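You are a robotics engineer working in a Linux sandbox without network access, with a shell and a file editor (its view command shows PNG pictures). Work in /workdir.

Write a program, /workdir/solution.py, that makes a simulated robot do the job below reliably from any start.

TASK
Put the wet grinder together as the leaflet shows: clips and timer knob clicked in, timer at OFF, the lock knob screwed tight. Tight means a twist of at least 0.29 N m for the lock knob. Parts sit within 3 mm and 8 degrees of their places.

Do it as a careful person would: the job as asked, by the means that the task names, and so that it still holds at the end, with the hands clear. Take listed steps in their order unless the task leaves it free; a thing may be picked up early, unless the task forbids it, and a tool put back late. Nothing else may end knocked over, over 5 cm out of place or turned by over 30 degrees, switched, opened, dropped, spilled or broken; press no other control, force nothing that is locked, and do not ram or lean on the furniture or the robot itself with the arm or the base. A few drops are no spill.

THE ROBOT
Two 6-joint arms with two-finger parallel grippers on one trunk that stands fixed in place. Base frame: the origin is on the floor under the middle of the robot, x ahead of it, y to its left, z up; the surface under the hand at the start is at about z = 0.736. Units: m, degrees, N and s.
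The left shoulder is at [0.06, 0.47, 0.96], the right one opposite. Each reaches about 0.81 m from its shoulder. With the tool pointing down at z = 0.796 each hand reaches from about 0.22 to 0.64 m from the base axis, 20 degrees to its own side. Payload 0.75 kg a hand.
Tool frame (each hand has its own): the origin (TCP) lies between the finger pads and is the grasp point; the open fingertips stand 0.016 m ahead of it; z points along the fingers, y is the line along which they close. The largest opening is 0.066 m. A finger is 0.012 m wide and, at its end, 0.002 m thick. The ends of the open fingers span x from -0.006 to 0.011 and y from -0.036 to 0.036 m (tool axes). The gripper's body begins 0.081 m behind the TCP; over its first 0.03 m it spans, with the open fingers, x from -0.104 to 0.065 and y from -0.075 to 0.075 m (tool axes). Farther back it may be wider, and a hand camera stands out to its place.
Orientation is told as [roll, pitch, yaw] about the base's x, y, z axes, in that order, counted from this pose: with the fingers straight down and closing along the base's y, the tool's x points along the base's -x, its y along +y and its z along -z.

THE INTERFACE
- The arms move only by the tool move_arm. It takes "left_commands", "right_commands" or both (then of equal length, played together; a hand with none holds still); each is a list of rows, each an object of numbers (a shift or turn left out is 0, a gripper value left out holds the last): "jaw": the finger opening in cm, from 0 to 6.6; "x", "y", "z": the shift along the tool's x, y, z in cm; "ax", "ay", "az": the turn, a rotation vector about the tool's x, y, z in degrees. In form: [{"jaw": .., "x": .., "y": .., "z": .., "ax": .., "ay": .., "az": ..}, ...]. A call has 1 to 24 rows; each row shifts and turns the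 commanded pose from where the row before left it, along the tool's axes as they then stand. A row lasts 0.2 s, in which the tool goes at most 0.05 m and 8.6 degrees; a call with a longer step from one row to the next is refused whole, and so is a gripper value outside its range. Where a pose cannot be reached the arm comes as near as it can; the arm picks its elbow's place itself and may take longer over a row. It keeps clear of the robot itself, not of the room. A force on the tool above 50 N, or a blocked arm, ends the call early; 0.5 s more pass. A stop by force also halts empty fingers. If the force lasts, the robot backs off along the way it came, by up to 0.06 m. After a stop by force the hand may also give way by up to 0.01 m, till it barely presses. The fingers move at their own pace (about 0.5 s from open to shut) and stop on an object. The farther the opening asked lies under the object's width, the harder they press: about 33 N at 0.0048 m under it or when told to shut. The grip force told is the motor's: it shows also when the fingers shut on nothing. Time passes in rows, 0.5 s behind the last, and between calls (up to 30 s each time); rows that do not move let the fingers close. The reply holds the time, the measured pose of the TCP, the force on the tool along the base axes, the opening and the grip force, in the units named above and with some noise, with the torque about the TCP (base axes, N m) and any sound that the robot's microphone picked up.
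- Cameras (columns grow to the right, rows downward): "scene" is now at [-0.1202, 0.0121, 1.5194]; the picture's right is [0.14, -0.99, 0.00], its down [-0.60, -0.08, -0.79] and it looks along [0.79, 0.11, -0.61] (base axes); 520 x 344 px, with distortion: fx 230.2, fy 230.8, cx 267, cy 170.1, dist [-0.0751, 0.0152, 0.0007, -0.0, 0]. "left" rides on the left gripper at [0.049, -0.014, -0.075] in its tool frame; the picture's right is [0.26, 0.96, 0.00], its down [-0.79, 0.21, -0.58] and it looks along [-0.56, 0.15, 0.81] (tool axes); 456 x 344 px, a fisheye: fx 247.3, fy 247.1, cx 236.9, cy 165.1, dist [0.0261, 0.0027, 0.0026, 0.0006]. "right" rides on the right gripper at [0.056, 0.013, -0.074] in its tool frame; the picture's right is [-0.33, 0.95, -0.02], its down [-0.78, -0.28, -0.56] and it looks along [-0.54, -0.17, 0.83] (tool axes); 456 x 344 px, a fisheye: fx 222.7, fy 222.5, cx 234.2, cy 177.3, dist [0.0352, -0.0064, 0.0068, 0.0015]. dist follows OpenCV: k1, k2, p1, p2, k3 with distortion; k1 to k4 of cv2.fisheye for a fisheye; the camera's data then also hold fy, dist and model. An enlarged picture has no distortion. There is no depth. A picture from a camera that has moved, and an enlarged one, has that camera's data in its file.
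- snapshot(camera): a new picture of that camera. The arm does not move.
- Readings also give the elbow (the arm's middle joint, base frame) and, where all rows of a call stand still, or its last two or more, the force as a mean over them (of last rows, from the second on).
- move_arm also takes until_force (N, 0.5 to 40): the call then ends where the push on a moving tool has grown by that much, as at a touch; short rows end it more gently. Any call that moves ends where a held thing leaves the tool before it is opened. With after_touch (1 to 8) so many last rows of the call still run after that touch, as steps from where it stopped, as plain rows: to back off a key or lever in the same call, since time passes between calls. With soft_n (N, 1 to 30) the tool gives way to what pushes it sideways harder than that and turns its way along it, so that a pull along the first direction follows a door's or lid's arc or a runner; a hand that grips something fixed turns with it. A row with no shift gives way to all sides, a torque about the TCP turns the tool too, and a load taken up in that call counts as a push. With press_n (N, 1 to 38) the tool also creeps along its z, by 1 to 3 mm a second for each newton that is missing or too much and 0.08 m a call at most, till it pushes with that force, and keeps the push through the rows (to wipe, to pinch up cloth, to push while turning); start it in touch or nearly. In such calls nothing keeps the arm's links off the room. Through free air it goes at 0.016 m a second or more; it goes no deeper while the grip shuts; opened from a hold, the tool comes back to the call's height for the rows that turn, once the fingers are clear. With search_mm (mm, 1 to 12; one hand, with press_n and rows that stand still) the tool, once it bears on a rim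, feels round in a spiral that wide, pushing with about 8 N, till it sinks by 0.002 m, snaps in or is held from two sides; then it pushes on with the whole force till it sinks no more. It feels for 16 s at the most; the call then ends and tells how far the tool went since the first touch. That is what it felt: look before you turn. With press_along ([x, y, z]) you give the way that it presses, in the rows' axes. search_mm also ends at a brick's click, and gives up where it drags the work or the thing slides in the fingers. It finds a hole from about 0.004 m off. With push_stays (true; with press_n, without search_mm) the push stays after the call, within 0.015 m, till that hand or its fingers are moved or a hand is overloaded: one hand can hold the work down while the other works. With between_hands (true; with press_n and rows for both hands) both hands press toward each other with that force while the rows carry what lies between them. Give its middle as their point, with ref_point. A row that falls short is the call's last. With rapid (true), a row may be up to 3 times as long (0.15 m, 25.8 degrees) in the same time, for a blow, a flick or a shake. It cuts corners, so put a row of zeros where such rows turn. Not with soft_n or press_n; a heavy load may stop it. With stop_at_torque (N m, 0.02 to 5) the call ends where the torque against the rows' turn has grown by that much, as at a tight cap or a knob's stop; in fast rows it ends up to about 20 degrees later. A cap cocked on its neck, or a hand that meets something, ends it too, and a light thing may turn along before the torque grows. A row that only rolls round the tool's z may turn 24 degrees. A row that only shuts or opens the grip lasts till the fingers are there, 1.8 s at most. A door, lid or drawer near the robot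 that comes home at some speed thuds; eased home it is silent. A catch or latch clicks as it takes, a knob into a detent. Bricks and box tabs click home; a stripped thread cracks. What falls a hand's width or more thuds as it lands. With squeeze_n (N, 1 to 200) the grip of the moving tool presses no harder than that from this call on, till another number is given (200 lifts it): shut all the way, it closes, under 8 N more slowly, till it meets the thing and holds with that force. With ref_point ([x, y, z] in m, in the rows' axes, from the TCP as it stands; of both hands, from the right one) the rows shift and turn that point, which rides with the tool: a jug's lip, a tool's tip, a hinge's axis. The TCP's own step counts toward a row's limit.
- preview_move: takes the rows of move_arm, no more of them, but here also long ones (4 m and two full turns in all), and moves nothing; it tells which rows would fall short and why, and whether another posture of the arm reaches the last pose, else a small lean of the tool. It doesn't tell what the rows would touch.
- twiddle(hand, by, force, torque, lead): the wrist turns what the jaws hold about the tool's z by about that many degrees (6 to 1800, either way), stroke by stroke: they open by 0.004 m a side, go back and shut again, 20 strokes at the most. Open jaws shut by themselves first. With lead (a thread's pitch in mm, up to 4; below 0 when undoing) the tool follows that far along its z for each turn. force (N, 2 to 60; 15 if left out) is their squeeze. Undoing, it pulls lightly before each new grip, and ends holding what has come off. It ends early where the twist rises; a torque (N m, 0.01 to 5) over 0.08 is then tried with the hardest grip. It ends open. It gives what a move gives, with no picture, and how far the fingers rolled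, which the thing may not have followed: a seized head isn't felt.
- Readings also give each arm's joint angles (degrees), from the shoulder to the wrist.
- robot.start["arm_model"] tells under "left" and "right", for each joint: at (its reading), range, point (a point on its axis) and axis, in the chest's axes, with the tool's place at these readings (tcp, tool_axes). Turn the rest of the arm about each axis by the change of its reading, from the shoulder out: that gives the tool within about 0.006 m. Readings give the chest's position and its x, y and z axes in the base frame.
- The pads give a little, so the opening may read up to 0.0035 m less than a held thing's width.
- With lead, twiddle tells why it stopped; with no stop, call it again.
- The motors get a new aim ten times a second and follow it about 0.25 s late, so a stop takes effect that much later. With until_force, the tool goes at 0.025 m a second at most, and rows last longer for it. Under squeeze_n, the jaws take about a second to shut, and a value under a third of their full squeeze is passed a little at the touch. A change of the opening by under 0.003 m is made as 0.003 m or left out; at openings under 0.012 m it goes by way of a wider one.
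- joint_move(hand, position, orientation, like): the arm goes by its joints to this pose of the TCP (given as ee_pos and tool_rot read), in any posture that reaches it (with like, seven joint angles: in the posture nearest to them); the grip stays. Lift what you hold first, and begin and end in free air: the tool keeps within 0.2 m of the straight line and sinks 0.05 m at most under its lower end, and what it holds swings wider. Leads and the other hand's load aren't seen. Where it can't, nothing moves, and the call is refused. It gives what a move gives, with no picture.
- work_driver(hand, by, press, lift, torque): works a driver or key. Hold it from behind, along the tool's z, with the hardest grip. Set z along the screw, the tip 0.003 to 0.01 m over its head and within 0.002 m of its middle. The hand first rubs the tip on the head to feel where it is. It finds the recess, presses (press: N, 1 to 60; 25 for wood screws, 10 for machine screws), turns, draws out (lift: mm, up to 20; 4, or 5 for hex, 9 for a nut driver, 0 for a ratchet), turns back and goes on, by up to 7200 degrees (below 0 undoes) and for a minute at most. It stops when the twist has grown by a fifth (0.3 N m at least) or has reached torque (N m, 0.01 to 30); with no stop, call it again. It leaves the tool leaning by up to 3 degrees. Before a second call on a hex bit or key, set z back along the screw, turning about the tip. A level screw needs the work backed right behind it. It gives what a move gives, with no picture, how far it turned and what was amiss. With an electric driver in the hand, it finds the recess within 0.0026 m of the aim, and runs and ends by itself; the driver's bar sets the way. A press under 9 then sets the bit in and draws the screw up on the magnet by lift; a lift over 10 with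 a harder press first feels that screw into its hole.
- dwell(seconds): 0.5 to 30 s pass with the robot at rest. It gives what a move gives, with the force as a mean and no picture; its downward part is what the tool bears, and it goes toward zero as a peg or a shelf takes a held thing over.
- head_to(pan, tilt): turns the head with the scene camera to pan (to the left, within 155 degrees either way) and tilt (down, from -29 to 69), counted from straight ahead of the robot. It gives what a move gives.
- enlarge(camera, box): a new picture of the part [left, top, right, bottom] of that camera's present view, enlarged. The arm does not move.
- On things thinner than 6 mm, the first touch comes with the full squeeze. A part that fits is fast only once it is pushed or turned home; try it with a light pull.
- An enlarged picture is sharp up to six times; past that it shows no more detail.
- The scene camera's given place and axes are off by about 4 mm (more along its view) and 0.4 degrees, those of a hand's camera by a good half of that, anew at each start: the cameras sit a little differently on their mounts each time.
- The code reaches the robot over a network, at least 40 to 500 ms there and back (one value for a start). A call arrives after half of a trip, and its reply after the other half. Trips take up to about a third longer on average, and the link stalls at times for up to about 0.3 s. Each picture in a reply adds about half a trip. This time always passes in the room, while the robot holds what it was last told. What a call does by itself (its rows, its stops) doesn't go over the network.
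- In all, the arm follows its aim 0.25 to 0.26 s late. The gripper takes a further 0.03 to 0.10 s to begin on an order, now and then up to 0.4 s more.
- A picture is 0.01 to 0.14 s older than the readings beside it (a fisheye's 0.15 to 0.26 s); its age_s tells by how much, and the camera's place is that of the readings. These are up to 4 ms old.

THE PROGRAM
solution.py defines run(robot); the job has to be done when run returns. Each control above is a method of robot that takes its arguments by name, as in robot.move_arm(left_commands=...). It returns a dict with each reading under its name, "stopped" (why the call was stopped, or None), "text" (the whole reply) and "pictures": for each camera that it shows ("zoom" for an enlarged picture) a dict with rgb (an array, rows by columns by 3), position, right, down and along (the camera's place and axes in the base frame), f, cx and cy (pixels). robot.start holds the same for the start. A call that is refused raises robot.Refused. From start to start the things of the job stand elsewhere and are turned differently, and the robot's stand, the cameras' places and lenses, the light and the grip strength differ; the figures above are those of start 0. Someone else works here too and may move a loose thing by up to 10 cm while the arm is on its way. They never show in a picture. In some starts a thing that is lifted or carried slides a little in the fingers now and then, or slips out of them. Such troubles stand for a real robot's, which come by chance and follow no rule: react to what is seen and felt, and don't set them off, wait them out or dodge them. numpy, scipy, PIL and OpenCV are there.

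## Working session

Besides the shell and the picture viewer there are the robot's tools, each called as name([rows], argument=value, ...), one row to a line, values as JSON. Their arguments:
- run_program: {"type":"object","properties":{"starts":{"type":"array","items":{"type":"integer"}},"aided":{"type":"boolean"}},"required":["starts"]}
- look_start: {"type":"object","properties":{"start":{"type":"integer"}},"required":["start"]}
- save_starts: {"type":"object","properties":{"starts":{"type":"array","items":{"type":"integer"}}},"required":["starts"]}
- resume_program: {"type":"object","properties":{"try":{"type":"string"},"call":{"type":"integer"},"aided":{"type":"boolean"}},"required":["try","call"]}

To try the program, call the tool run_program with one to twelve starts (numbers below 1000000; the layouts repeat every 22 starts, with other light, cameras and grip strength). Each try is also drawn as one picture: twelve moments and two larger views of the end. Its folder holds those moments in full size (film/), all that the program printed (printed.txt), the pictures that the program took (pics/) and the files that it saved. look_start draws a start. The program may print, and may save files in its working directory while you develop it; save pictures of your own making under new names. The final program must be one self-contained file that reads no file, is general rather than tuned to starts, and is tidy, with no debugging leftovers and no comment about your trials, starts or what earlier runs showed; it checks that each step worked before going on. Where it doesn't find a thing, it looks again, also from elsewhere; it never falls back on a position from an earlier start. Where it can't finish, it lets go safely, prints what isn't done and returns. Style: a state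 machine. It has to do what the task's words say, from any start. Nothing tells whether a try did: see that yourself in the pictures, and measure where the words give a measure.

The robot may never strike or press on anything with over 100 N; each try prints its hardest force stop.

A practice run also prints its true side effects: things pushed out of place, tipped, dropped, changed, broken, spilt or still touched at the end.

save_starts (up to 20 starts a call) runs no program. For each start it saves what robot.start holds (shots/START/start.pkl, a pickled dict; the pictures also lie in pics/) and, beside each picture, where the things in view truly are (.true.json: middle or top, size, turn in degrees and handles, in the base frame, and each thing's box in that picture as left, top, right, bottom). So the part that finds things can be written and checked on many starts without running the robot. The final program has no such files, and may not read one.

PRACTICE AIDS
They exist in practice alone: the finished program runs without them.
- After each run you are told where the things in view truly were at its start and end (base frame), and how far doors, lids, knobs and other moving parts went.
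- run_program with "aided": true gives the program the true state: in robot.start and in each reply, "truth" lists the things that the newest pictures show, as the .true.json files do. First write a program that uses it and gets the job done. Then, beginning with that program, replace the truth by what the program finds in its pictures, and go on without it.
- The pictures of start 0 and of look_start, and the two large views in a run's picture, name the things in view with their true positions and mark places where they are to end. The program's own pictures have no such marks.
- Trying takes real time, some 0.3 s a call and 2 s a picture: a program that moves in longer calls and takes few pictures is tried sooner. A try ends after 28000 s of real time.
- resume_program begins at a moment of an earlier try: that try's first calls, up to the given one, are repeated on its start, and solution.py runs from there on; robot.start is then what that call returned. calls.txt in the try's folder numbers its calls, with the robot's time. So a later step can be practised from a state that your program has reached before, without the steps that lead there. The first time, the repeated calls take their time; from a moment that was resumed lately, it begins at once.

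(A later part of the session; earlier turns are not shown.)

View /tmp/a.png

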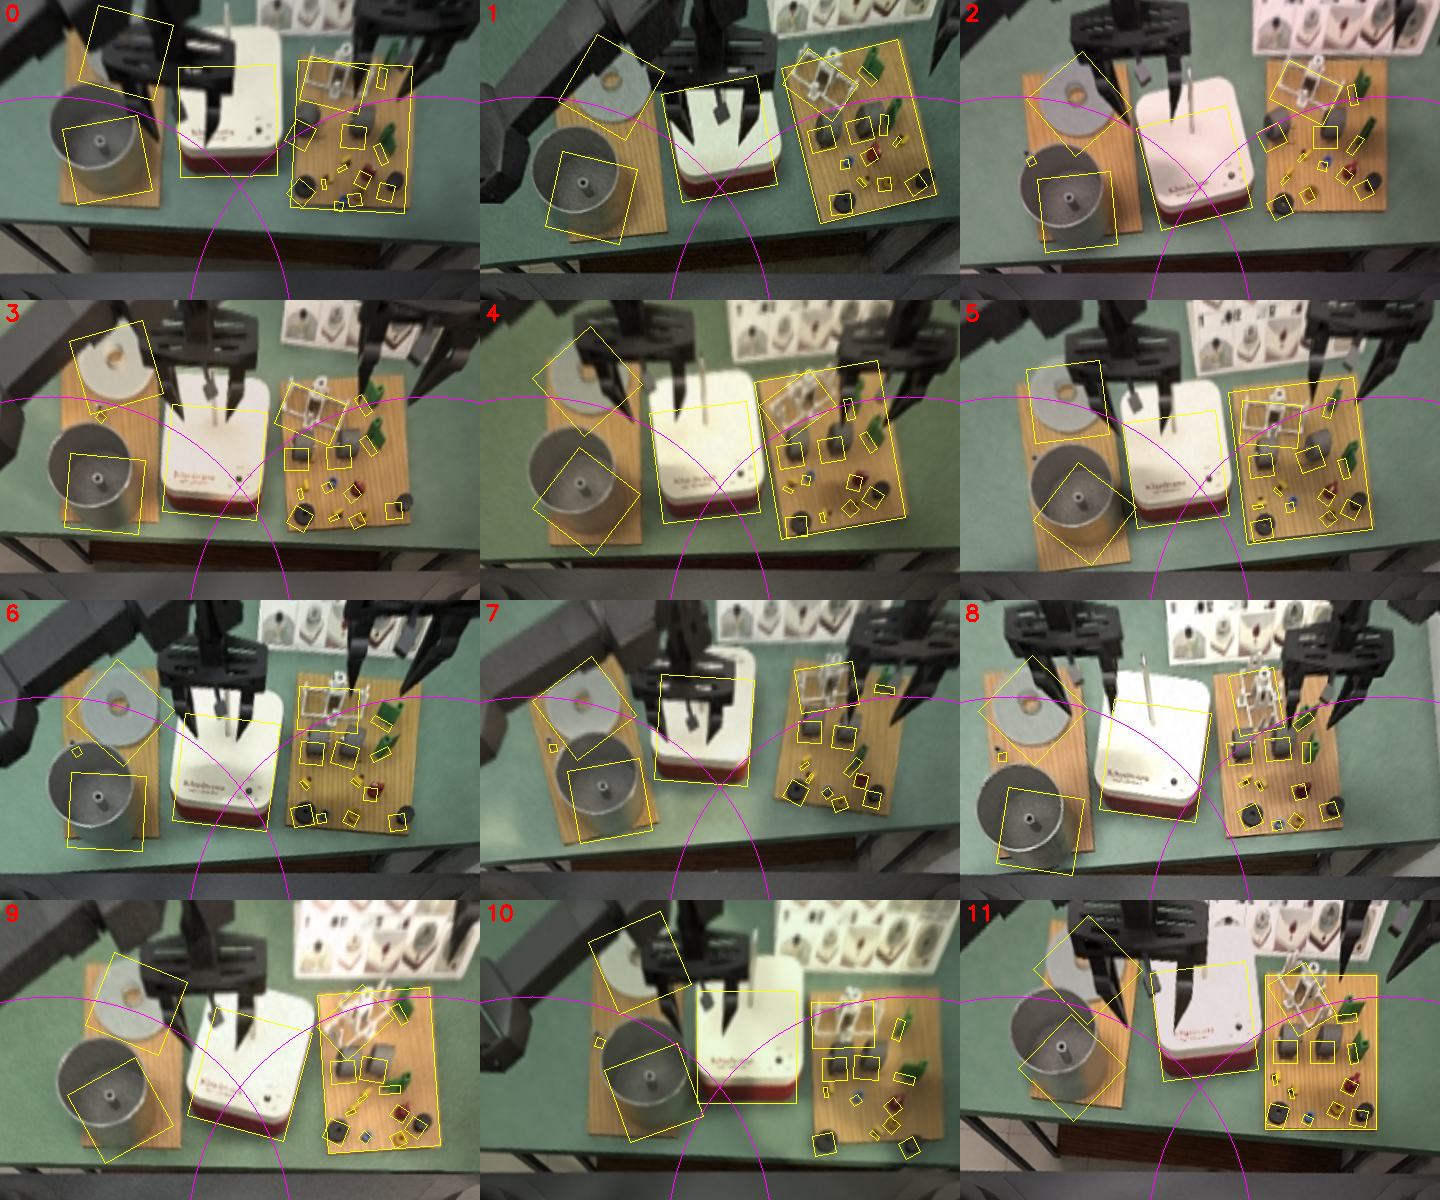

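```bash
cd /workdir && ls -R src dev tools | head -80 && cat src/10_geometry.py
```

```text
dev:
ba.py
base0.py
cal.py
cal11.pkl
cal11b.pkl
col.py
dims.py
e1.py
e10.py
e2.py
e3.py
e4.py
e5.py
e6.py
e7.py
e8.py
e9.py
fing.py
kin.py
kmod.py
lag.py
lag2.py
old
par.json
par.py
par2.json
pre.py
util.py

dev/old:
10_geometry.py
30_vision.py

src:
10_geometry.py
30_vision.py

tools:
mont.py
plot.py
import numpy as np
import cv2
from scipy.spatial import ConvexHull
from scipy.spatial.transform import Rotation

MM = 0.001
DEG = np.pi / 180
UP = np.array([0.0, 0.0, 1.0])


# ---------------------------------------------------------------- poses

def rot_x(a):
    c, s = np.cos(a), np.sin(a)
    return np.array([[1, 0, 0], [0, c, -s], [0, s, c]])


def rot_y(a):
    c, s = np.cos(a), np.sin(a)
    return np.array([[c, 0, s], [0, 1, 0], [-s, 0, c]])


def rot_z(a):
    c, s = np.cos(a), np.sin(a)
    return np.array([[c, -s, 0], [s, c, 0], [0, 0, 1]])


def pose(p=(0, 0, 0), R=None):
    T = np.eye(4)
    T[:3, 3] = p
    if R is not None:
        T[:3, :3] = R
    return T


def inverse(T):
    return pose(-T[:3, :3].T @ T[:3, 3], T[:3, :3].T)


def apply(T, points):
    return np.asarray(points, float) @ T[:3, :3].T + T[:3, 3]


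def shifted(T, by):
    return pose(T[:3, 3] + by, T[:3, :3])


def nudged(T, twist):
    """T shifted and turned about its own origin, in its parent's axes."""
    return pose(T[:3, 3] + twist[:3], cv2.Rodrigues(np.array(twist[3:], float))[0] @ T[:3, :3])


def difference(A, B):
    """The twist that nudges B into A."""
    return np.r_[A[:3, 3] - B[:3, 3], Rotation.from_matrix(A[:3, :3] @ B[:3, :3].T).as_rotvec()]


def unit(v):
    return v / (np.linalg.norm(v, axis=-1, keepdims=True) + 1e-12)


def wrap(a, period=2 * np.pi):
    return (a + period / 2) % period - period / 2


def yaw_of(T):
    return np.arctan2(T[1, 0] - T[0, 1], T[0, 0] + T[1, 1])


def tilt_of(T):
    return np.arccos(np.clip(T[2, 2], -1, 1))


def heading_of(v):
    return np.arctan2(v[1], v[0])


# ---------------------------------------------------------------- solids (sizes are given in mm)

class Block:
    """A convex solid, the hull of its corners."""

    def __init__(self, corners, drawn=True):
        self.corners = np.array(corners, float) * MM
        self.drawn = drawn
        self.hull = ConvexHull(self.corners)
        self.planes = np.unique(self.hull.equations.round(7), axis=0)

    def distance(self, points):
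        return (points @ self.planes[:, :3].T + self.planes[:, 3]).max(-1)

    def hides(self, points, eye):
        start = points @ self.planes[:, :3].T + self.planes[:, 3]
        rise = self.planes[:, :3] @ eye + self.planes[:, 3] - start
        t = -start / np.where(np.abs(rise) < 1e-12, 1e-12, rise)
        return np.where(rise < 0, t, 0).max(1) < np.where(rise >= 0, t, 1).min(1)

    def edges(self):
        """Rows of point, direction and the normals of the two faces that meet there."""
        rows = []
        for i, face in enumerate(self.hull.simplices):
            for k, j in enumerate(self.hull.neighbors[i]):
                n1, n2 = self.hull.equations[[i, j], :3]
                if j > i and n1 @ n2 < 0.9995:
                    a, b = self.corners[np.delete(face, k)]
                    n = max(1, round(np.linalg.norm(b - a) / Shape.SPACING))
                    rows += [np.r_[a + (b - a) * (m + 0.5) / n, unit(b - a), n1, n2] for m in range(n)]
        return np.array(rows)

    def limbs(self, eye):
        return np.zeros((0, 9))

    def surface(self, step):
        points = []
        for a, b, c in self.corners[self.hull.simplices]:
            n = int(max(np.linalg.norm(e) for e in (b - a, c - a, c - b)) / step) + 1
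            points += [a + (b - a) * i / n + (c - a) * j / n for i in range(n + 1) for j in range(n + 1 - i)]
        return np.array(points)


class Round:
    """A cylinder or cone about the z axis of its frame, with or without a bore."""

    def __init__(self, z0, z1, r0, r1=None, bore=0.0, at=(0, 0, 0), axes=None, drawn=True):
        self.z0, self.z1, self.r0, self.bore = z0 * MM, z1 * MM, r0 * MM, bore * MM
        self.r1 = self.r0 if r1 is None else r1 * MM
        self.slope = (self.r1 - self.r0) / (self.z1 - self.z0)
        self.frame = pose(np.array(at) * MM, axes)
        self.local = inverse(self.frame)
        self.drawn = drawn
        r = max(self.r0, self.r1)
        self.corners = apply(self.frame, [(x, y, z) for x in (-r, r) for y in (-r, r) for z in (self.z0, self.z1)])

    def radius(self, z):
        return self.r0 + self.slope * (z - self.z0)

    def distance(self, points):
        x, y, z = np.moveaxis(apply(self.local, points), -1, 0)
        r = np.hypot(x, y)
        d = np.maximum((r - self.radius(z)) / np.hypot(1, self.slope), np.maximum(self.z0 - z, z - self.z1))
        return np.maximum(d, self.bore - r) if self.bore else d

    def hides(self, points, eye):
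        p = apply(self.local, points)
        d = apply(self.local, eye) - p
        dz = np.where(np.abs(d[:, 2]) < 1e-9, 1e-9, d[:, 2])
        ta, tb = (self.z0 - p[:, 2]) / dz, (self.z1 - p[:, 2]) / dz
        lo, hi = np.maximum(np.minimum(ta, tb), 0), np.minimum(np.maximum(ta, tb), 1)
        grow = self.slope * dz
        curve = (d[:, :2] ** 2).sum(1) - grow ** 2
        nearest = (self.radius(p[:, 2]) * grow - (p[:, :2] * d[:, :2]).sum(1)) / np.maximum(curve, 1e-12)
        t = np.stack([lo, hi, np.clip(nearest, lo, np.maximum(lo, hi))])
        r = np.hypot(p[:, 0] + t * d[:, 0], p[:, 1] + t * d[:, 1])
        return (lo < hi) & (r < self.radius(p[:, 2] + t * dz)).any(0) & (r.max(0) > self.bore)

    def placed(self, points, *directions):
        R = self.frame[:3, :3]
        return np.hstack([apply(self.frame, points)] + [np.broadcast_to(d, points.shape) @ R.T for d in directions])

    @staticmethod
    def spokes(r, step):
        a = np.linspace(0, 2 * np.pi, max(6, int(2 * np.pi * r / step)), endpoint=False)
        return np.c_[np.cos(a), np.sin(a), 0 * a]

    def edges(self):
        rows = []
        for z, r, face in ((self.z0, self.r0, -UP), (self.z1, self.r1, UP)):
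            out = self.spokes(r, Shape.SPACING)
            rows.append(self.placed(out * r + z * UP, np.cross(UP, out), unit(out - self.slope * UP), face))
            if self.bore:
                out = self.spokes(self.bore, Shape.SPACING)
                rows.append(self.placed(out * self.bore + z * UP, np.cross(UP, out), -out, face))
        return np.vstack(rows)

    def limbs(self, eye):
        """Rows of point, direction and normal along the two lines where the sight grazes the mantle."""
        e = apply(self.local, eye)
        c = self.radius(e[2]) / (np.hypot(e[0], e[1]) + 1e-9)
        if abs(c) > 0.97:
            return np.zeros((0, 9))
        n = max(1, round((self.z1 - self.z0) / Shape.SPACING))
        z = (self.z0 + (self.z1 - self.z0) * (np.arange(n) + 0.5) / n)[:, None]
        rows = []
        for side in (-1, 1):
            out = rot_z(heading_of(e) + side * np.arccos(c))[:, 0]
            rows.append(self.placed(out * self.radius(z) + z * UP, unit(UP + self.slope * out), out))
        return np.vstack(rows)

    def surface(self, step):
        rings = [(self.radius(z), z) for z in np.linspace(self.z0, self.z1, int((self.z1 - self.z0) / step) + 2)]
        for z, r in ((self.z0, self.r0), (self.z1, self.r1)):
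            rings += [(q, z) for q in np.arange(self.bore, r, step)]
        return apply(self.frame, np.vstack([self.spokes(r, step) * r + z * UP for r, z in rings]))


class Shape:
    """A union of solids with the edges that a camera can see on it."""
    SPACING = 0.8 * MM

    def __init__(self, solids, period=2 * np.pi):
        self.solids = solids
        self.period = period  # the turn about z after which it looks the same; 0 if it is round
        corners = np.vstack([s.corners for s in solids])
        self.middle = (corners.min(0) + corners.max(0)) / 2
        self.reach = np.linalg.norm(corners - self.middle, axis=1).max()
        self.top = corners[:, 2].max()
        self.lines = self.outer_edges()
        self.clouds = {}

    def outer_edges(self):
        rows = np.vstack([np.zeros((0, 12))] + [s.edges() for s in self.solids if s.drawn])
        a = (np.arange(24) + 0.5) * np.pi / 12
        u, v = rows[:, None, 6:9], np.cross(rows[:, 3:6], rows[:, 6:9])[:, None]
        around = rows[:, None, :3] + 0.1 * MM * (u * np.cos(a)[:, None] + v * np.sin(a)[:, None])
        inside = np.stack([s.distance(around) < 0 for s in self.solids])
        alone = inside.any(2).sum(0) <= 1
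        return rows[alone | (inside.any(0).mean(1) < 0.45)]

    def distance(self, points):
        return np.min([s.distance(points) for s in self.solids], axis=0)

    def hides(self, points, eye):
        hidden = np.zeros(len(points), bool)
        near = np.linalg.norm(np.cross(unit(points - eye), self.middle - eye), axis=1) < self.reach
        if near.any():
            hidden[near] = np.any([s.hides(points[near], eye) for s in self.solids], axis=0)
        return hidden

    def outline(self, eye, every):
        """Points, directions and slightly lifted points of the edges that face the eye."""
        p, n1, n2 = self.lines[:, :3], self.lines[:, 6:9], self.lines[:, 9:]
        f1, f2 = ((eye - p) * n1).sum(1) > 0, ((eye - p) * n2).sum(1) > 0
        shown = (f1 != f2) | (f1 & ((n1 * n2).sum(1) < 0.6))
        rows = np.vstack([np.c_[self.lines[shown, :6], unit(n1 + n2)[shown]]]
                         + [s.limbs(eye) for s in self.solids if s.drawn])[::every]
        lifted = rows[:, :3] + 0.1 * MM * rows[:, 6:]
        free = ~self.hides(lifted, eye)
        return rows[free, :3], rows[free, 3:6], lifted[free]

    def cloud(self, step):
        if step not in self.clouds:
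            points = np.vstack([s.surface(step) for s in self.solids])
            points = points[self.distance(points) > -0.2 * MM]
            self.clouds[step] = points[np.unique((points / (0.6 * step)).round(), axis=0, return_index=True)[1]]
        return self.clouds[step]


def box(x0, x1, y0, y1, z0, z1, **how):
    return Block([(x, y, z) for x in (x0, x1) for y in (y0, y1) for z in (z0, z1)], **how)


def loft(*levels, **how):
    """The hull of level rectangles, each given as z, x0, x1, y0, y1."""
    return Block([(x, y, z) for z, x0, x1, y0, y1 in levels for x in (x0, x1) for y in (y0, y1)], **how)


def cushion(x0, x1, half_y, radius, levels, **how):
    """A box with round corners; each level is a height and an inset."""
    corners = []
    for z, inset in levels:
        for k, (x, y) in enumerate([(x1 - radius, half_y - radius), (x0 + radius, half_y - radius),
                                    (x0 + radius, radius - half_y), (x1 - radius, radius - half_y)]):
            for a in (k + np.linspace(0, 1, 9)) * np.pi / 2:
                corners.append((x + (radius - inset) * np.cos(a), y + (radius - inset) * np.sin(a), z))
    return Block(corners, **how)
```

```bash
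cd /workdir && cat src/30_vision.py && cat dev/par.py && cat dev/par.json
```

```text
# ---------------------------------------------------------------- things, pictures and the fitting of edges

class Frame:
    """A pose in its parent frame, or in the world if it has none."""

    def __init__(self, T=None, parent=None):
        self.T = np.eye(4) if T is None else T
        self.parent = parent

    @property
    def world(self):
        return self.T if self.parent is None else self.parent.world @ self.T

    @property
    def at(self):
        return self.world[:3, 3]

    def chain(self):
        return [self] + (self.parent.chain() if self.parent else [])

    def hang_on(self, parent, world=None):
        world = self.world if world is None else world
        self.parent = parent
        self.T = world if parent is None else inverse(parent.world) @ world


class Body(Frame):
    def __init__(self, name, shape, T=None, parent=None, scale=1.0):
        super().__init__(T, parent)
        self.name, self.shape, self.scale = name, shape, scale

    def point(self, local):
        return apply(self.world, np.asarray(local) * self.scale)

    def local(self, points):
        return apply(inverse(self.world), points) / self.scale

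    @property
    def middle(self):
        return self.point(self.shape.middle)

    def distance(self, points):
        return self.shape.distance(self.local(points)) * self.scale

    def hides(self, points, eye):
        return self.shape.hides(self.local(points), self.local(eye))


def camera_pose(picture):
    u, _, vt = np.linalg.svd(np.array([picture["right"], picture["down"], picture["along"]]).T)
    return pose(picture["position"], u @ vt)


class View:
    """A picture with its lens and the frame of its camera."""

    def __init__(self, picture, camera, screens=()):
        self.camera = camera
        self.screens = list(screens)  # bodies that stand in the way in this picture only
        self.rgb = np.asarray(picture["rgb"], np.float32)
        self.size = np.array(self.rgb.shape[1::-1])
        self.focus = np.array([picture["f"], picture.get("fy", picture["f"])])
        self.centre = np.array([picture["cx"], picture["cy"]]) - 0.5
        self.lens, self.dist = picture.get("model"), picture.get("dist")
        tone = np.log(cv2.GaussianBlur(self.rgb, (0, 0), 0.8) + 25)
        self.tone = tone + 0.7 * (tone - tone.mean(2, keepdims=True))
        self.fields = {}

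    def pixels(self, seen):
        """Picture positions of points that are given in the camera's axes."""
        if self.lens == "fisheye":
            r = np.linalg.norm(seen[..., :2], axis=-1, keepdims=True) + 1e-12
            a = np.minimum(np.arctan2(r, seen[..., 2:]), 1.5)
            flat = seen[..., :2] / r * a * (1 + sum(k * a ** (2 * i + 2) for i, k in enumerate(self.dist)))
        else:
            flat = seen[..., :2] / np.maximum(seen[..., 2:], 1e-3)
            if self.lens:
                k1, k2, p1, p2, k3 = self.dist
                x, y = flat[..., 0], flat[..., 1]
                rr = x * x + y * y
                gain = 1 + rr * (k1 + rr * (k2 + rr * k3))
                flat = np.stack([x * gain + 2 * p1 * x * y + p2 * (rr + 2 * x * x),
                                 y * gain + 2 * p2 * x * y + p1 * (rr + 2 * y * y)], -1)
        return flat * self.focus + self.centre

    def project(self, points):
        return self.pixels(apply(inverse(self.camera.world), points))

    def shows(self, uv, margin=3):
        inside = ((uv > margin) & (uv < self.size - 1 - margin)).all(-1)
        if self.lens == "fisheye":
            inside &= np.linalg.norm((uv - self.centre) / self.focus, axis=-1) < 1.02
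        return inside

    def pixel_size(self, point):
        return np.linalg.norm(point - self.camera.at) / self.focus[0]

    @staticmethod
    def sample(image, uv):
        uv = np.asarray(uv, np.float32)
        grid = uv.reshape(len(uv), -1, 2)
        values = cv2.remap(image, grid, None, cv2.INTER_LINEAR, borderMode=cv2.BORDER_REPLICATE)
        return values.reshape(uv.shape[:-1] + image.shape[2:])

    def field(self, blur):
        """Edge directions as doubled angles, with a length near 1 on clear edges."""
        if blur not in self.fields:
            gx, gy = (cv2.Scharr(self.tone, -1, *d) / 32 for d in ((1, 0), (0, 1)))
            xx, yy, xy = (gx * gx).sum(2), (gy * gy).sum(2), (gx * gy).sum(2)
            field = np.dstack([xx - yy, 2 * xy]) / (xx + yy + 0.04 ** 2)[..., None]
            self.fields[blur] = cv2.GaussianBlur(field, (0, 0), blur) if blur else field
        return self.fields[blur]

    def outline(self, body, others=(), gap=3.0):
        """The body's visible edge points (own axes), their picture positions and their normals there."""
        eye = self.camera.at
        every = max(1, round(gap * self.pixel_size(body.middle) / Shape.SPACING))
        points, along, lifted = body.shape.outline(body.local(eye), every)
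        uv = self.project(body.point(points))
        keep = self.shows(uv)
        lifted = body.point(lifted)
        for other in list(others) + self.screens:
            if other is not body and keep.any():
                keep[keep] = ~other.hides(lifted[keep], eye)
        points, along, uv = points[keep], along[keep], uv[keep]
        run = unit(self.project(body.point(points + 0.1 * MM * along)) - uv)
        return points, uv, run[:, ::-1] * [1, -1]

    def agreement(self, uv, normals, blur=0):
        return (self.sample(self.field(blur), uv) * doubled(normals)).sum(-1)

    def score(self, body, others=()):
        """How well the body's edges show in this picture (about 0 to 1), and on how many points."""
        _, uv, normals = self.outline(body, others)
        return (float(self.agreement(uv, normals).mean()), len(uv)) if len(uv) > 5 else (0.0, 0)

    def best_shift(self, uv, normals, span, blur):
        """The shift in pixels at which an outline fits best, and its score there."""
        corner = np.floor(uv.min(0)).astype(int)
        cell = np.round(uv - corner).astype(int)
        w, h = cell.max(0) + 1
        stamp = np.zeros((h, w, 2), np.float32)
        np.add.at(stamp, (cell[:, 1], cell[:, 0]), doubled(normals) / (len(uv) + 10))
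        move = np.float32([[1, 0, span - corner[0]], [0, 1, span - corner[1]]])
        area = cv2.warpAffine(self.field(blur), move, (w + 2 * span, h + 2 * span), flags=cv2.INTER_NEAREST)
        _, score, _, spot = cv2.minMaxLoc(cv2.matchTemplate(area, stamp, cv2.TM_CCORR))
        return np.array(spot) - span, score

    def crossings(self, uv, normals, span):
        """Offsets and weights of the three clearest edges along each normal."""
        steps = np.arange(-span - 1.5, span + 1.6, 0.5)
        line = uv[:, None] + steps[:, None] * normals[:, None]
        side = (normals[:, ::-1] * [1, -1])[:, None]
        tone = sum(self.sample(self.tone, line + k * side) for k in (-1.3, 0, 1.3)) / 3
        slope = np.linalg.norm(tone[:, 2:] - tone[:, :-2], axis=2)
        a, b, c = slope[:, :-2], slope[:, 1:-1], slope[:, 2:]
        offset = steps[2:-2] + 0.25 * (a - c) / np.minimum(a - 2 * b + c, -1e-9)
        aligned = self.agreement(line[:, 2:-2], normals[:, None])
        weight = np.where((b >= a) & (b > c) & (aligned > 0.1), aligned * b / (b + 0.05), 0)
        best = np.argsort(-weight, axis=1)[:, :3]
        return np.take_along_axis(offset, best, 1), np.take_along_axis(weight, best, 1)


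def doubled(normals):
    x, y = normals[..., 0], normals[..., 1]
    return np.stack([x * x - y * y, 2 * x * y], -1)


def spread(shift, turn):
    """Standard deviations of a pose from mm and degrees, each one number or three."""
    return np.r_[np.broadcast_to(shift, 3) * MM, np.broadcast_to(turn, 3) * DEG]


class Fit:
    """Moves frames until the edges of bodies lie on the edges in pictures.

    pairs lists (view, body); free maps each movable frame to the uncertainty of its present pose.
    """

    def __init__(self, pairs, free, others=(), scaled=(), scale_spread=1e-6):
        self.pairs, self.others, self.scaled = pairs, others, list(scaled)
        self.frames = list(free)
        self.expected = [frame.T for frame in self.frames]
        self.growth = 0.0
        self.prior = np.diag(1 / np.concatenate([free[f] for f in self.frames] + [[scale_spread]]) ** 2)
        self.information = self.prior

    def match(self, span):
        matches = []
        for view, body in self.pairs:
            points, uv, normals = view.outline(body, self.others)
            if len(points) > 3:
                reach = float(np.clip(span / view.pixel_size(body.middle), 1.5, 30))
                offsets, weights = view.crossings(uv, normals, np.ceil(reach))
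                matches.append((view, body, points, uv, normals, offsets, weights, reach))
        return matches

    def residuals(self, match):
        view, body, points, uv, normals, offsets, weights, reach = match
        gaps = offsets - ((view.project(body.point(points)) - uv) * normals).sum(1)[:, None]
        trust = weights / (1 + (gaps / (0.6 * reach)) ** 2) ** 2
        pick = np.arange(len(points)), trust.argmax(1)
        return gaps[pick], trust[pick]

    def jacobian(self, view, body, points, normals):
        world = body.point(points)
        uv = view.project(world)
        pull = np.stack([((view.project(world + 1e-5 * e) - uv) * normals).sum(1) for e in np.eye(3)], 1) / 1e-5
        J = np.zeros((len(points), len(self.prior)))
        for k, frame in enumerate(self.frames):
            sign = (frame in body.chain()) - (frame in view.camera.chain())
            if sign:
                axes = frame.parent.world[:3, :3] if frame.parent else np.eye(3)
                J[:, 6 * k:6 * k + 6] = sign * np.c_[pull @ axes, np.cross(world - frame.at, pull) @ axes]
        if body in self.scaled:
            J[:, -1] = (pull * (world - body.at)).sum(1)
        return J

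    def step(self, matches):
        state = np.concatenate([difference(f.T, T) for f, T in zip(self.frames, self.expected)] + [[self.growth]])
        A, b = self.prior.copy(), -self.prior @ state
        for match in matches:
            view, body, points, _, normals = match[:5]
            gaps, trust = self.residuals(match)
            noise = np.hypot(0.5, 0.25 * MM / view.pixel_size(body.middle))
            trust = trust / noise ** 2 / (1 + trust.sum() / 60)
            J = self.jacobian(view, body, points, normals)
            A += J.T @ (J * trust[:, None])
            b += J.T @ (gaps * trust)
        change = np.linalg.solve(A, b)
        for k, frame in enumerate(self.frames):
            frame.T = nudged(frame.T, change[6 * k:6 * k + 6])
        self.growth += change[-1]
        for body in self.scaled:
            body.scale *= np.exp(change[-1])
        self.information = A

    def run(self, *spans):
        """Each span is how far (mm) edges are looked for in one round."""
        for span in spans:
            matches = self.match(span * MM)
            for _ in range(4):
                self.step(matches)
        return self

    def covariance(self, frame):
        k = 6 * self.frames.index(frame)
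        return np.linalg.inv(self.information)[k:k + 6, k:k + 6]
PAR=dict(
 base=dict(x0=-161,x1=111,hy=120,rad=45,top=82,red=59,fil=4,foot=6,inred=0,rs=6,sh=200,ch=2,rt=3.8,tip=216,sx=-122,sy=-63,dr=7.5,dh=1,pr=3,ph=12),
 coupling=dict(r=26,h=11.6,b=6.7),collar=dict(r=11.5,h=9.5,b=6.7),washer=dict(r=16.3,h=8.6,b=6.7),sleeve=dict(r=10.5,h=19.5,b=6.7),
 drum=dict(r=93.5,ri=90.5,lip=94.5,lh=3,h=88,fl=12,tr=11,th=42,b=6.7),
 cover=dict(r=96,z0=6,z1=9,nr=28,nb=25,h=25,lr=89),
 stone=dict(r=27.8,l=22.5,c=2.5,ar=4,al=30.2),
 wiper=dict(o=7.5,oy=9,i=4,iy=5.5,h=42,bl=42.5,bt=1.8,bh=35,fw=8,fl=23.6,fh=3),
 clip=dict(t=4.8,l=12.5,h0=12,h=23,tt=4,tw=4.7,tz=3,te=3.3),
 lock=dict(r=19.3,z0=12,z1=24,h=28,hr=11,tr=14),
 timer=dict(r=16.5,z1=11,h=24,fw=4.5,f0=-16.5,f1=18.5,m0=5,m1=16,mw=1.5),
 cradle=dict(L=75.5,W=36.4,bar=5,bh=6,fo=6,sl=5,sz=14,fz=30,fh=36,f0=20,f1=14,f2=7,i0=13.8,i1=19.8,ih=45,ifz=38,if0=20,if1=13.5,if2=7,pz=40,pw=13,hr=12,h=63,b=6.7,tw=10,ty=55.5,py=45,ps=5,pt=3.5,ph=32,pc=3,pe=1.2,th=6),
)
def build(name,P=None):
    d=type('d',(),P or PAR[name])
    if name=='base':
        s=(d.sx,d.sy,0);f=d.fil
        return Shape([cushion(d.x0,d.x1,d.hy,d.rad,[(d.red,0),(d.top-f,0),(d.top-.5*f,.134*f),(d.top-.134*f,.5*f),(d.top,f)]),
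          cushion(d.x0,d.x1,d.hy,d.rad,[(d.foot,.4),(d.red,.4)],drawn=False),
          Round(d.top,d.sh,d.rs),Round(d.sh,d.sh+d.ch,d.rs,d.rt),Round(d.sh+d.ch,d.tip-1.2,d.rt),Round(d.tip-1.2,d.tip,d.rt,d.rt-1),
          Round(d.top,d.top+d.dh,d.dr,at=s),Round(d.top+d.dh,d.top+d.ph-1,d.pr,at=s),Round(d.top+d.ph-1,d.top+d.ph,d.pr,d.pr-1,at=s)])
    if name in('coupling','collar','washer','sleeve'): return Shape([Round(0,d.h,d.r,bore=d.b)],0)
    if name=='drum': return Shape([Round(0,d.fl,d.r,bore=d.b),Round(d.fl,d.h-d.lh,d.r,bore=d.ri),Round(d.h-d.lh,d.h,d.lip,bore=d.ri),Round(d.fl,d.th,d.tr,bore=d.b)],0)
    if name=='cover': return Shape([Round(0,d.z0,d.lr,bore=d.lr-3,drawn=False),Round(d.z0,d.z1,d.r,bore=d.nb),Round(d.z1,d.h,d.nr,bore=d.nb)],0)
    if name=='stone':
        A=rot_y(np.pi/2)
        return Shape([Round(-d.l+d.c,d.l-d.c,d.r,axes=A),Round(-d.l,-d.l+d.c,d.r-d.c,d.r,axes=A),Round(d.l-d.c,d.l,d.r,d.r-d.c,axes=A),Round(-d.al,d.al,d.ar,axes=A)],np.pi)
    if name=='wiper': return Shape([box(-d.o,-d.i,-d.oy,d.oy,0,d.h),box(d.i,d.o,-d.oy,d.oy,0,d.h),box(-d.i,d.i,-d.oy,-d.iy,0,d.h),box(-d.i,d.i,d.iy,d.oy,0,d.h),box(d.o,d.bl,-d.bt,d.bt,0,d.bh),box(d.o,d.fl,-d.fw,d.fw,0,d.fh)])
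    if name=='clip': return Shape([box(-d.t,d.t,-d.l,d.l,d.h0,d.h),loft((0,-d.tt,d.tt,-d.te,d.te),(d.tz,-d.tt,d.tt,-d.tw,d.tw),(d.h0,-d.tt,d.tt,-d.tw,d.tw))],np.pi)
    if name=='lock': return Shape([Round(0,d.z0,d.hr),Round(d.z0,d.z1,d.r),Round(d.z1,d.h,d.r,d.tr)],0)
    if name=='timer': return Shape([Round(0,d.z1,d.r),box(d.f0,d.f1,-d.fw,d.fw,d.z1,d.h-.2),box(d.m0,d.m1,-d.mw,d.mw,d.h-.2,d.h)])
    if name=='cradle':
        S=[box(-d.i0,d.i0,-d.pw,d.pw,d.pz,d.ih),Round(d.ih,d.h,d.hr,bore=d.b)]
        for s in(-1,1):
            S+=[box(-d.L,d.L,s*(d.W-d.bar),s*d.W,0,d.bh),box(-d.tw,d.tw,s*d.W,s*d.ty,0,d.th)]
            a,b=d.ps,d.ps-d.pe;y=s*d.py;c,e=d.pt,d.pt-d.pe
            S+=[loft((d.th,-a,a,y-c,y+c),(d.ph-d.pc,-a,a,y-c,y+c),(d.ph,-b,b,y-e,y+e))]
            for x0,x1,h,fz,f0,f1,f2 in[(s*(d.L-d.fo),s*d.L,d.fh,d.fz,d.f0,d.f1,d.f2),(s*d.i0,s*d.i1,d.ih,d.ifz,d.if0,d.if1,d.if2)]:
                S+=[box(x0,x1,-d.W+d.bar,d.W-d.bar,0,d.bh),box(x0,x1,-d.sl,d.sl,d.bh,d.sz)]
                for t in(-1,1): S+=[Block([(x,t*y,z) for x in(x0,x1) for y,z in[(d.sl,d.bh),(d.sl,fz),(f2,h),(f1,h),(f0,d.bh)]])]
        return Shape(S,np.pi)
NAMES={'grinder motor base':'base','drive coupling':'coupling','grinder drum':'drum','seal collar':'collar','roller cradle':'cradle','roller stone':'stone','batter wiper':'wiper','thrust washer':'washer','drum cover':'cover','axle clip':'clip','lock knob':'lock','timer knob':'timer','pressure sleeve':'sleeve'}
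if os.path.exists('/workdir/dev/par.json'):
    for k,v in json.load(open('/workdir/dev/par.json')).items(): PAR[k].update({a:b for a,b in v.items() if a in PAR[k]})
def from_truth(truth,views,shapes):
    s=[sum(t['size'])/.728 for t in truth if 'base' in t['name']][0];B=[]
    for t in truth:
        if t['name'] not in NAMES: continue
        n=NAMES[t['name']];b=Body(n,shapes[n],scale=s);best=None
        for k in range(4 if b.shape.period else 1):
            R=rot_z(t['yaw']*DEG+k*np.pi/2)@(rot_y(np.pi/2) if t['tilt']>60 else np.eye(3))
            b.T=pose(np.array(t['centre'])-R@b.shape.middle*s,R);sc=0
            for v in views:
                _,uv,nn=v.outline(b)
                if len(uv)>10: sc+=v.best_shift(uv,nn,int(.016/v.pixel_size(b.at)),1.5)[1]
            if best is None or sc>best[0]: best=(sc,b.T)
        b.T=best[1];B.append(b)
    return B
def finger(s,P=None):
    return Shape([loft((17.1,-2.6,7.2,s*.2,s*1.4),(-35,-21.2,17.3,s*5.5,s*24.7)),loft((-35,-21.2,17.3,s*5.5,s*24.7),(-62,-31,20,s*6.5,s*24.7),(-78,-31,20,s*6.5,s*24.7),drawn=False),Round(6.2,24.7,22,at=(12.9,0,-62.7),axes=rot_x(-s*np.pi/2),drawn=False)])
FSH={s:finger(s) for s in(-1,1)}
def rpy2R(rpy): return Rotation.from_euler('xyz',rpy,degrees=True).as_matrix()@np.diag([-1.,1,-1])
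def readpose(r,side): return pose(r[side+'_ee_pos'],rpy2R(r[side+'_tool_rot']))
def fingers(hand,w,P=None): return [Body('finger',FSH[s],pose((0,s*w/2,0)),hand) for s in(-1,1)]
{"base": {"x0": -155.33, "x1": 112.29, "hy": 117.53, "rad": 41.09, "top": 85.08, "red": 60.76, "fil": 3.84, "foot": 5.98, "inred": -0.02, "rs": 5.58, "sh": 202.4, "ch": 2.56, "rt": 3.49, "tip": 216.0, "sx": -120.6, "sy": -63.52, "dr": 7.25, "dh": 0.5, "pr": 2.68, "ph": 9.28}, "coupling": {"r": 25.58, "h": 11.04, "b": 6.81}, "collar": {"r": 11.47, "h": 8.68, "b": 5.98}, "washer": {"r": 16.18, "h": 8.15, "b": 6.51}, "sleeve": {"r": 10.5, "h": 20.01, "b": 6.65}, "drum": {"r": 93.66, "ri": 90.9, "lip": 95.68, "lh": 2, "h": 87.93, "fl": 10, "tr": 11.91, "th": 46, "b": 6.77}, "cover": {"r": 96.35, "z0": 6.5, "z1": 9, "nr": 26.5, "nb": 23.4, "h": 24.99, "lr": 89.0}, "stone": {"r": 27.9, "l": 22.1, "c": 2.27, "ar": 4.85, "al": 29.94}, "wiper": {"o": 8.09, "oy": 9.97, "i": 4.13, "iy": 6.05, "h": 42.1, "bl": 42.01, "bt": 1.74, "bh": 33.87, "fw": 7.51, "fl": 24, "fh": 2.5}, "clip": {"t": 4.22, "l": 12.2, "h0": 11.46, "h": 22.54, "tt": 2.37, "tw": 4.97, "tz": 1.5, "te": 4.06}, "lock": {"r": 19.64, "z0": 14.74, "z1": 26.18, "h": 28.0, "hr": 10.71, "tr": 13.76}, "timer": {"r": 16.69, "z1": 10.42, "h": 24.68, "fw": 5.3, "f0": -14.83, "f1": 15.96, "m0": 2.73, "m1": 16.24, "mw": 1.26}, "cradle": {"L": 76.09, "W": 35.21, "bar": 5.03, "bh": 6.91, "fo": 5.74, "sl": 5.42, "sz": 12.81, "fz": 33.65, "fh": 37.81, "f0": 18.91, "f1": 13.44, "f2": 6.6, "i0": 14.5, "i1": 20.22, "ih": 43.51, "ifz": 39.8, "if0": 18.95, "if1": 13.48, "if2": 6.58, "pz": 38, "pw": 14.45, "hr": 12.57, "h": 62.78, "b": 5.9, "tw": 11.6, "ty": 55.86, "py": 45.2, "ps": 5.83, "pt": 3.86, "ph": 32.33, "pc": 1.73, "pe": 0.73, "th": 6.82}}
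```

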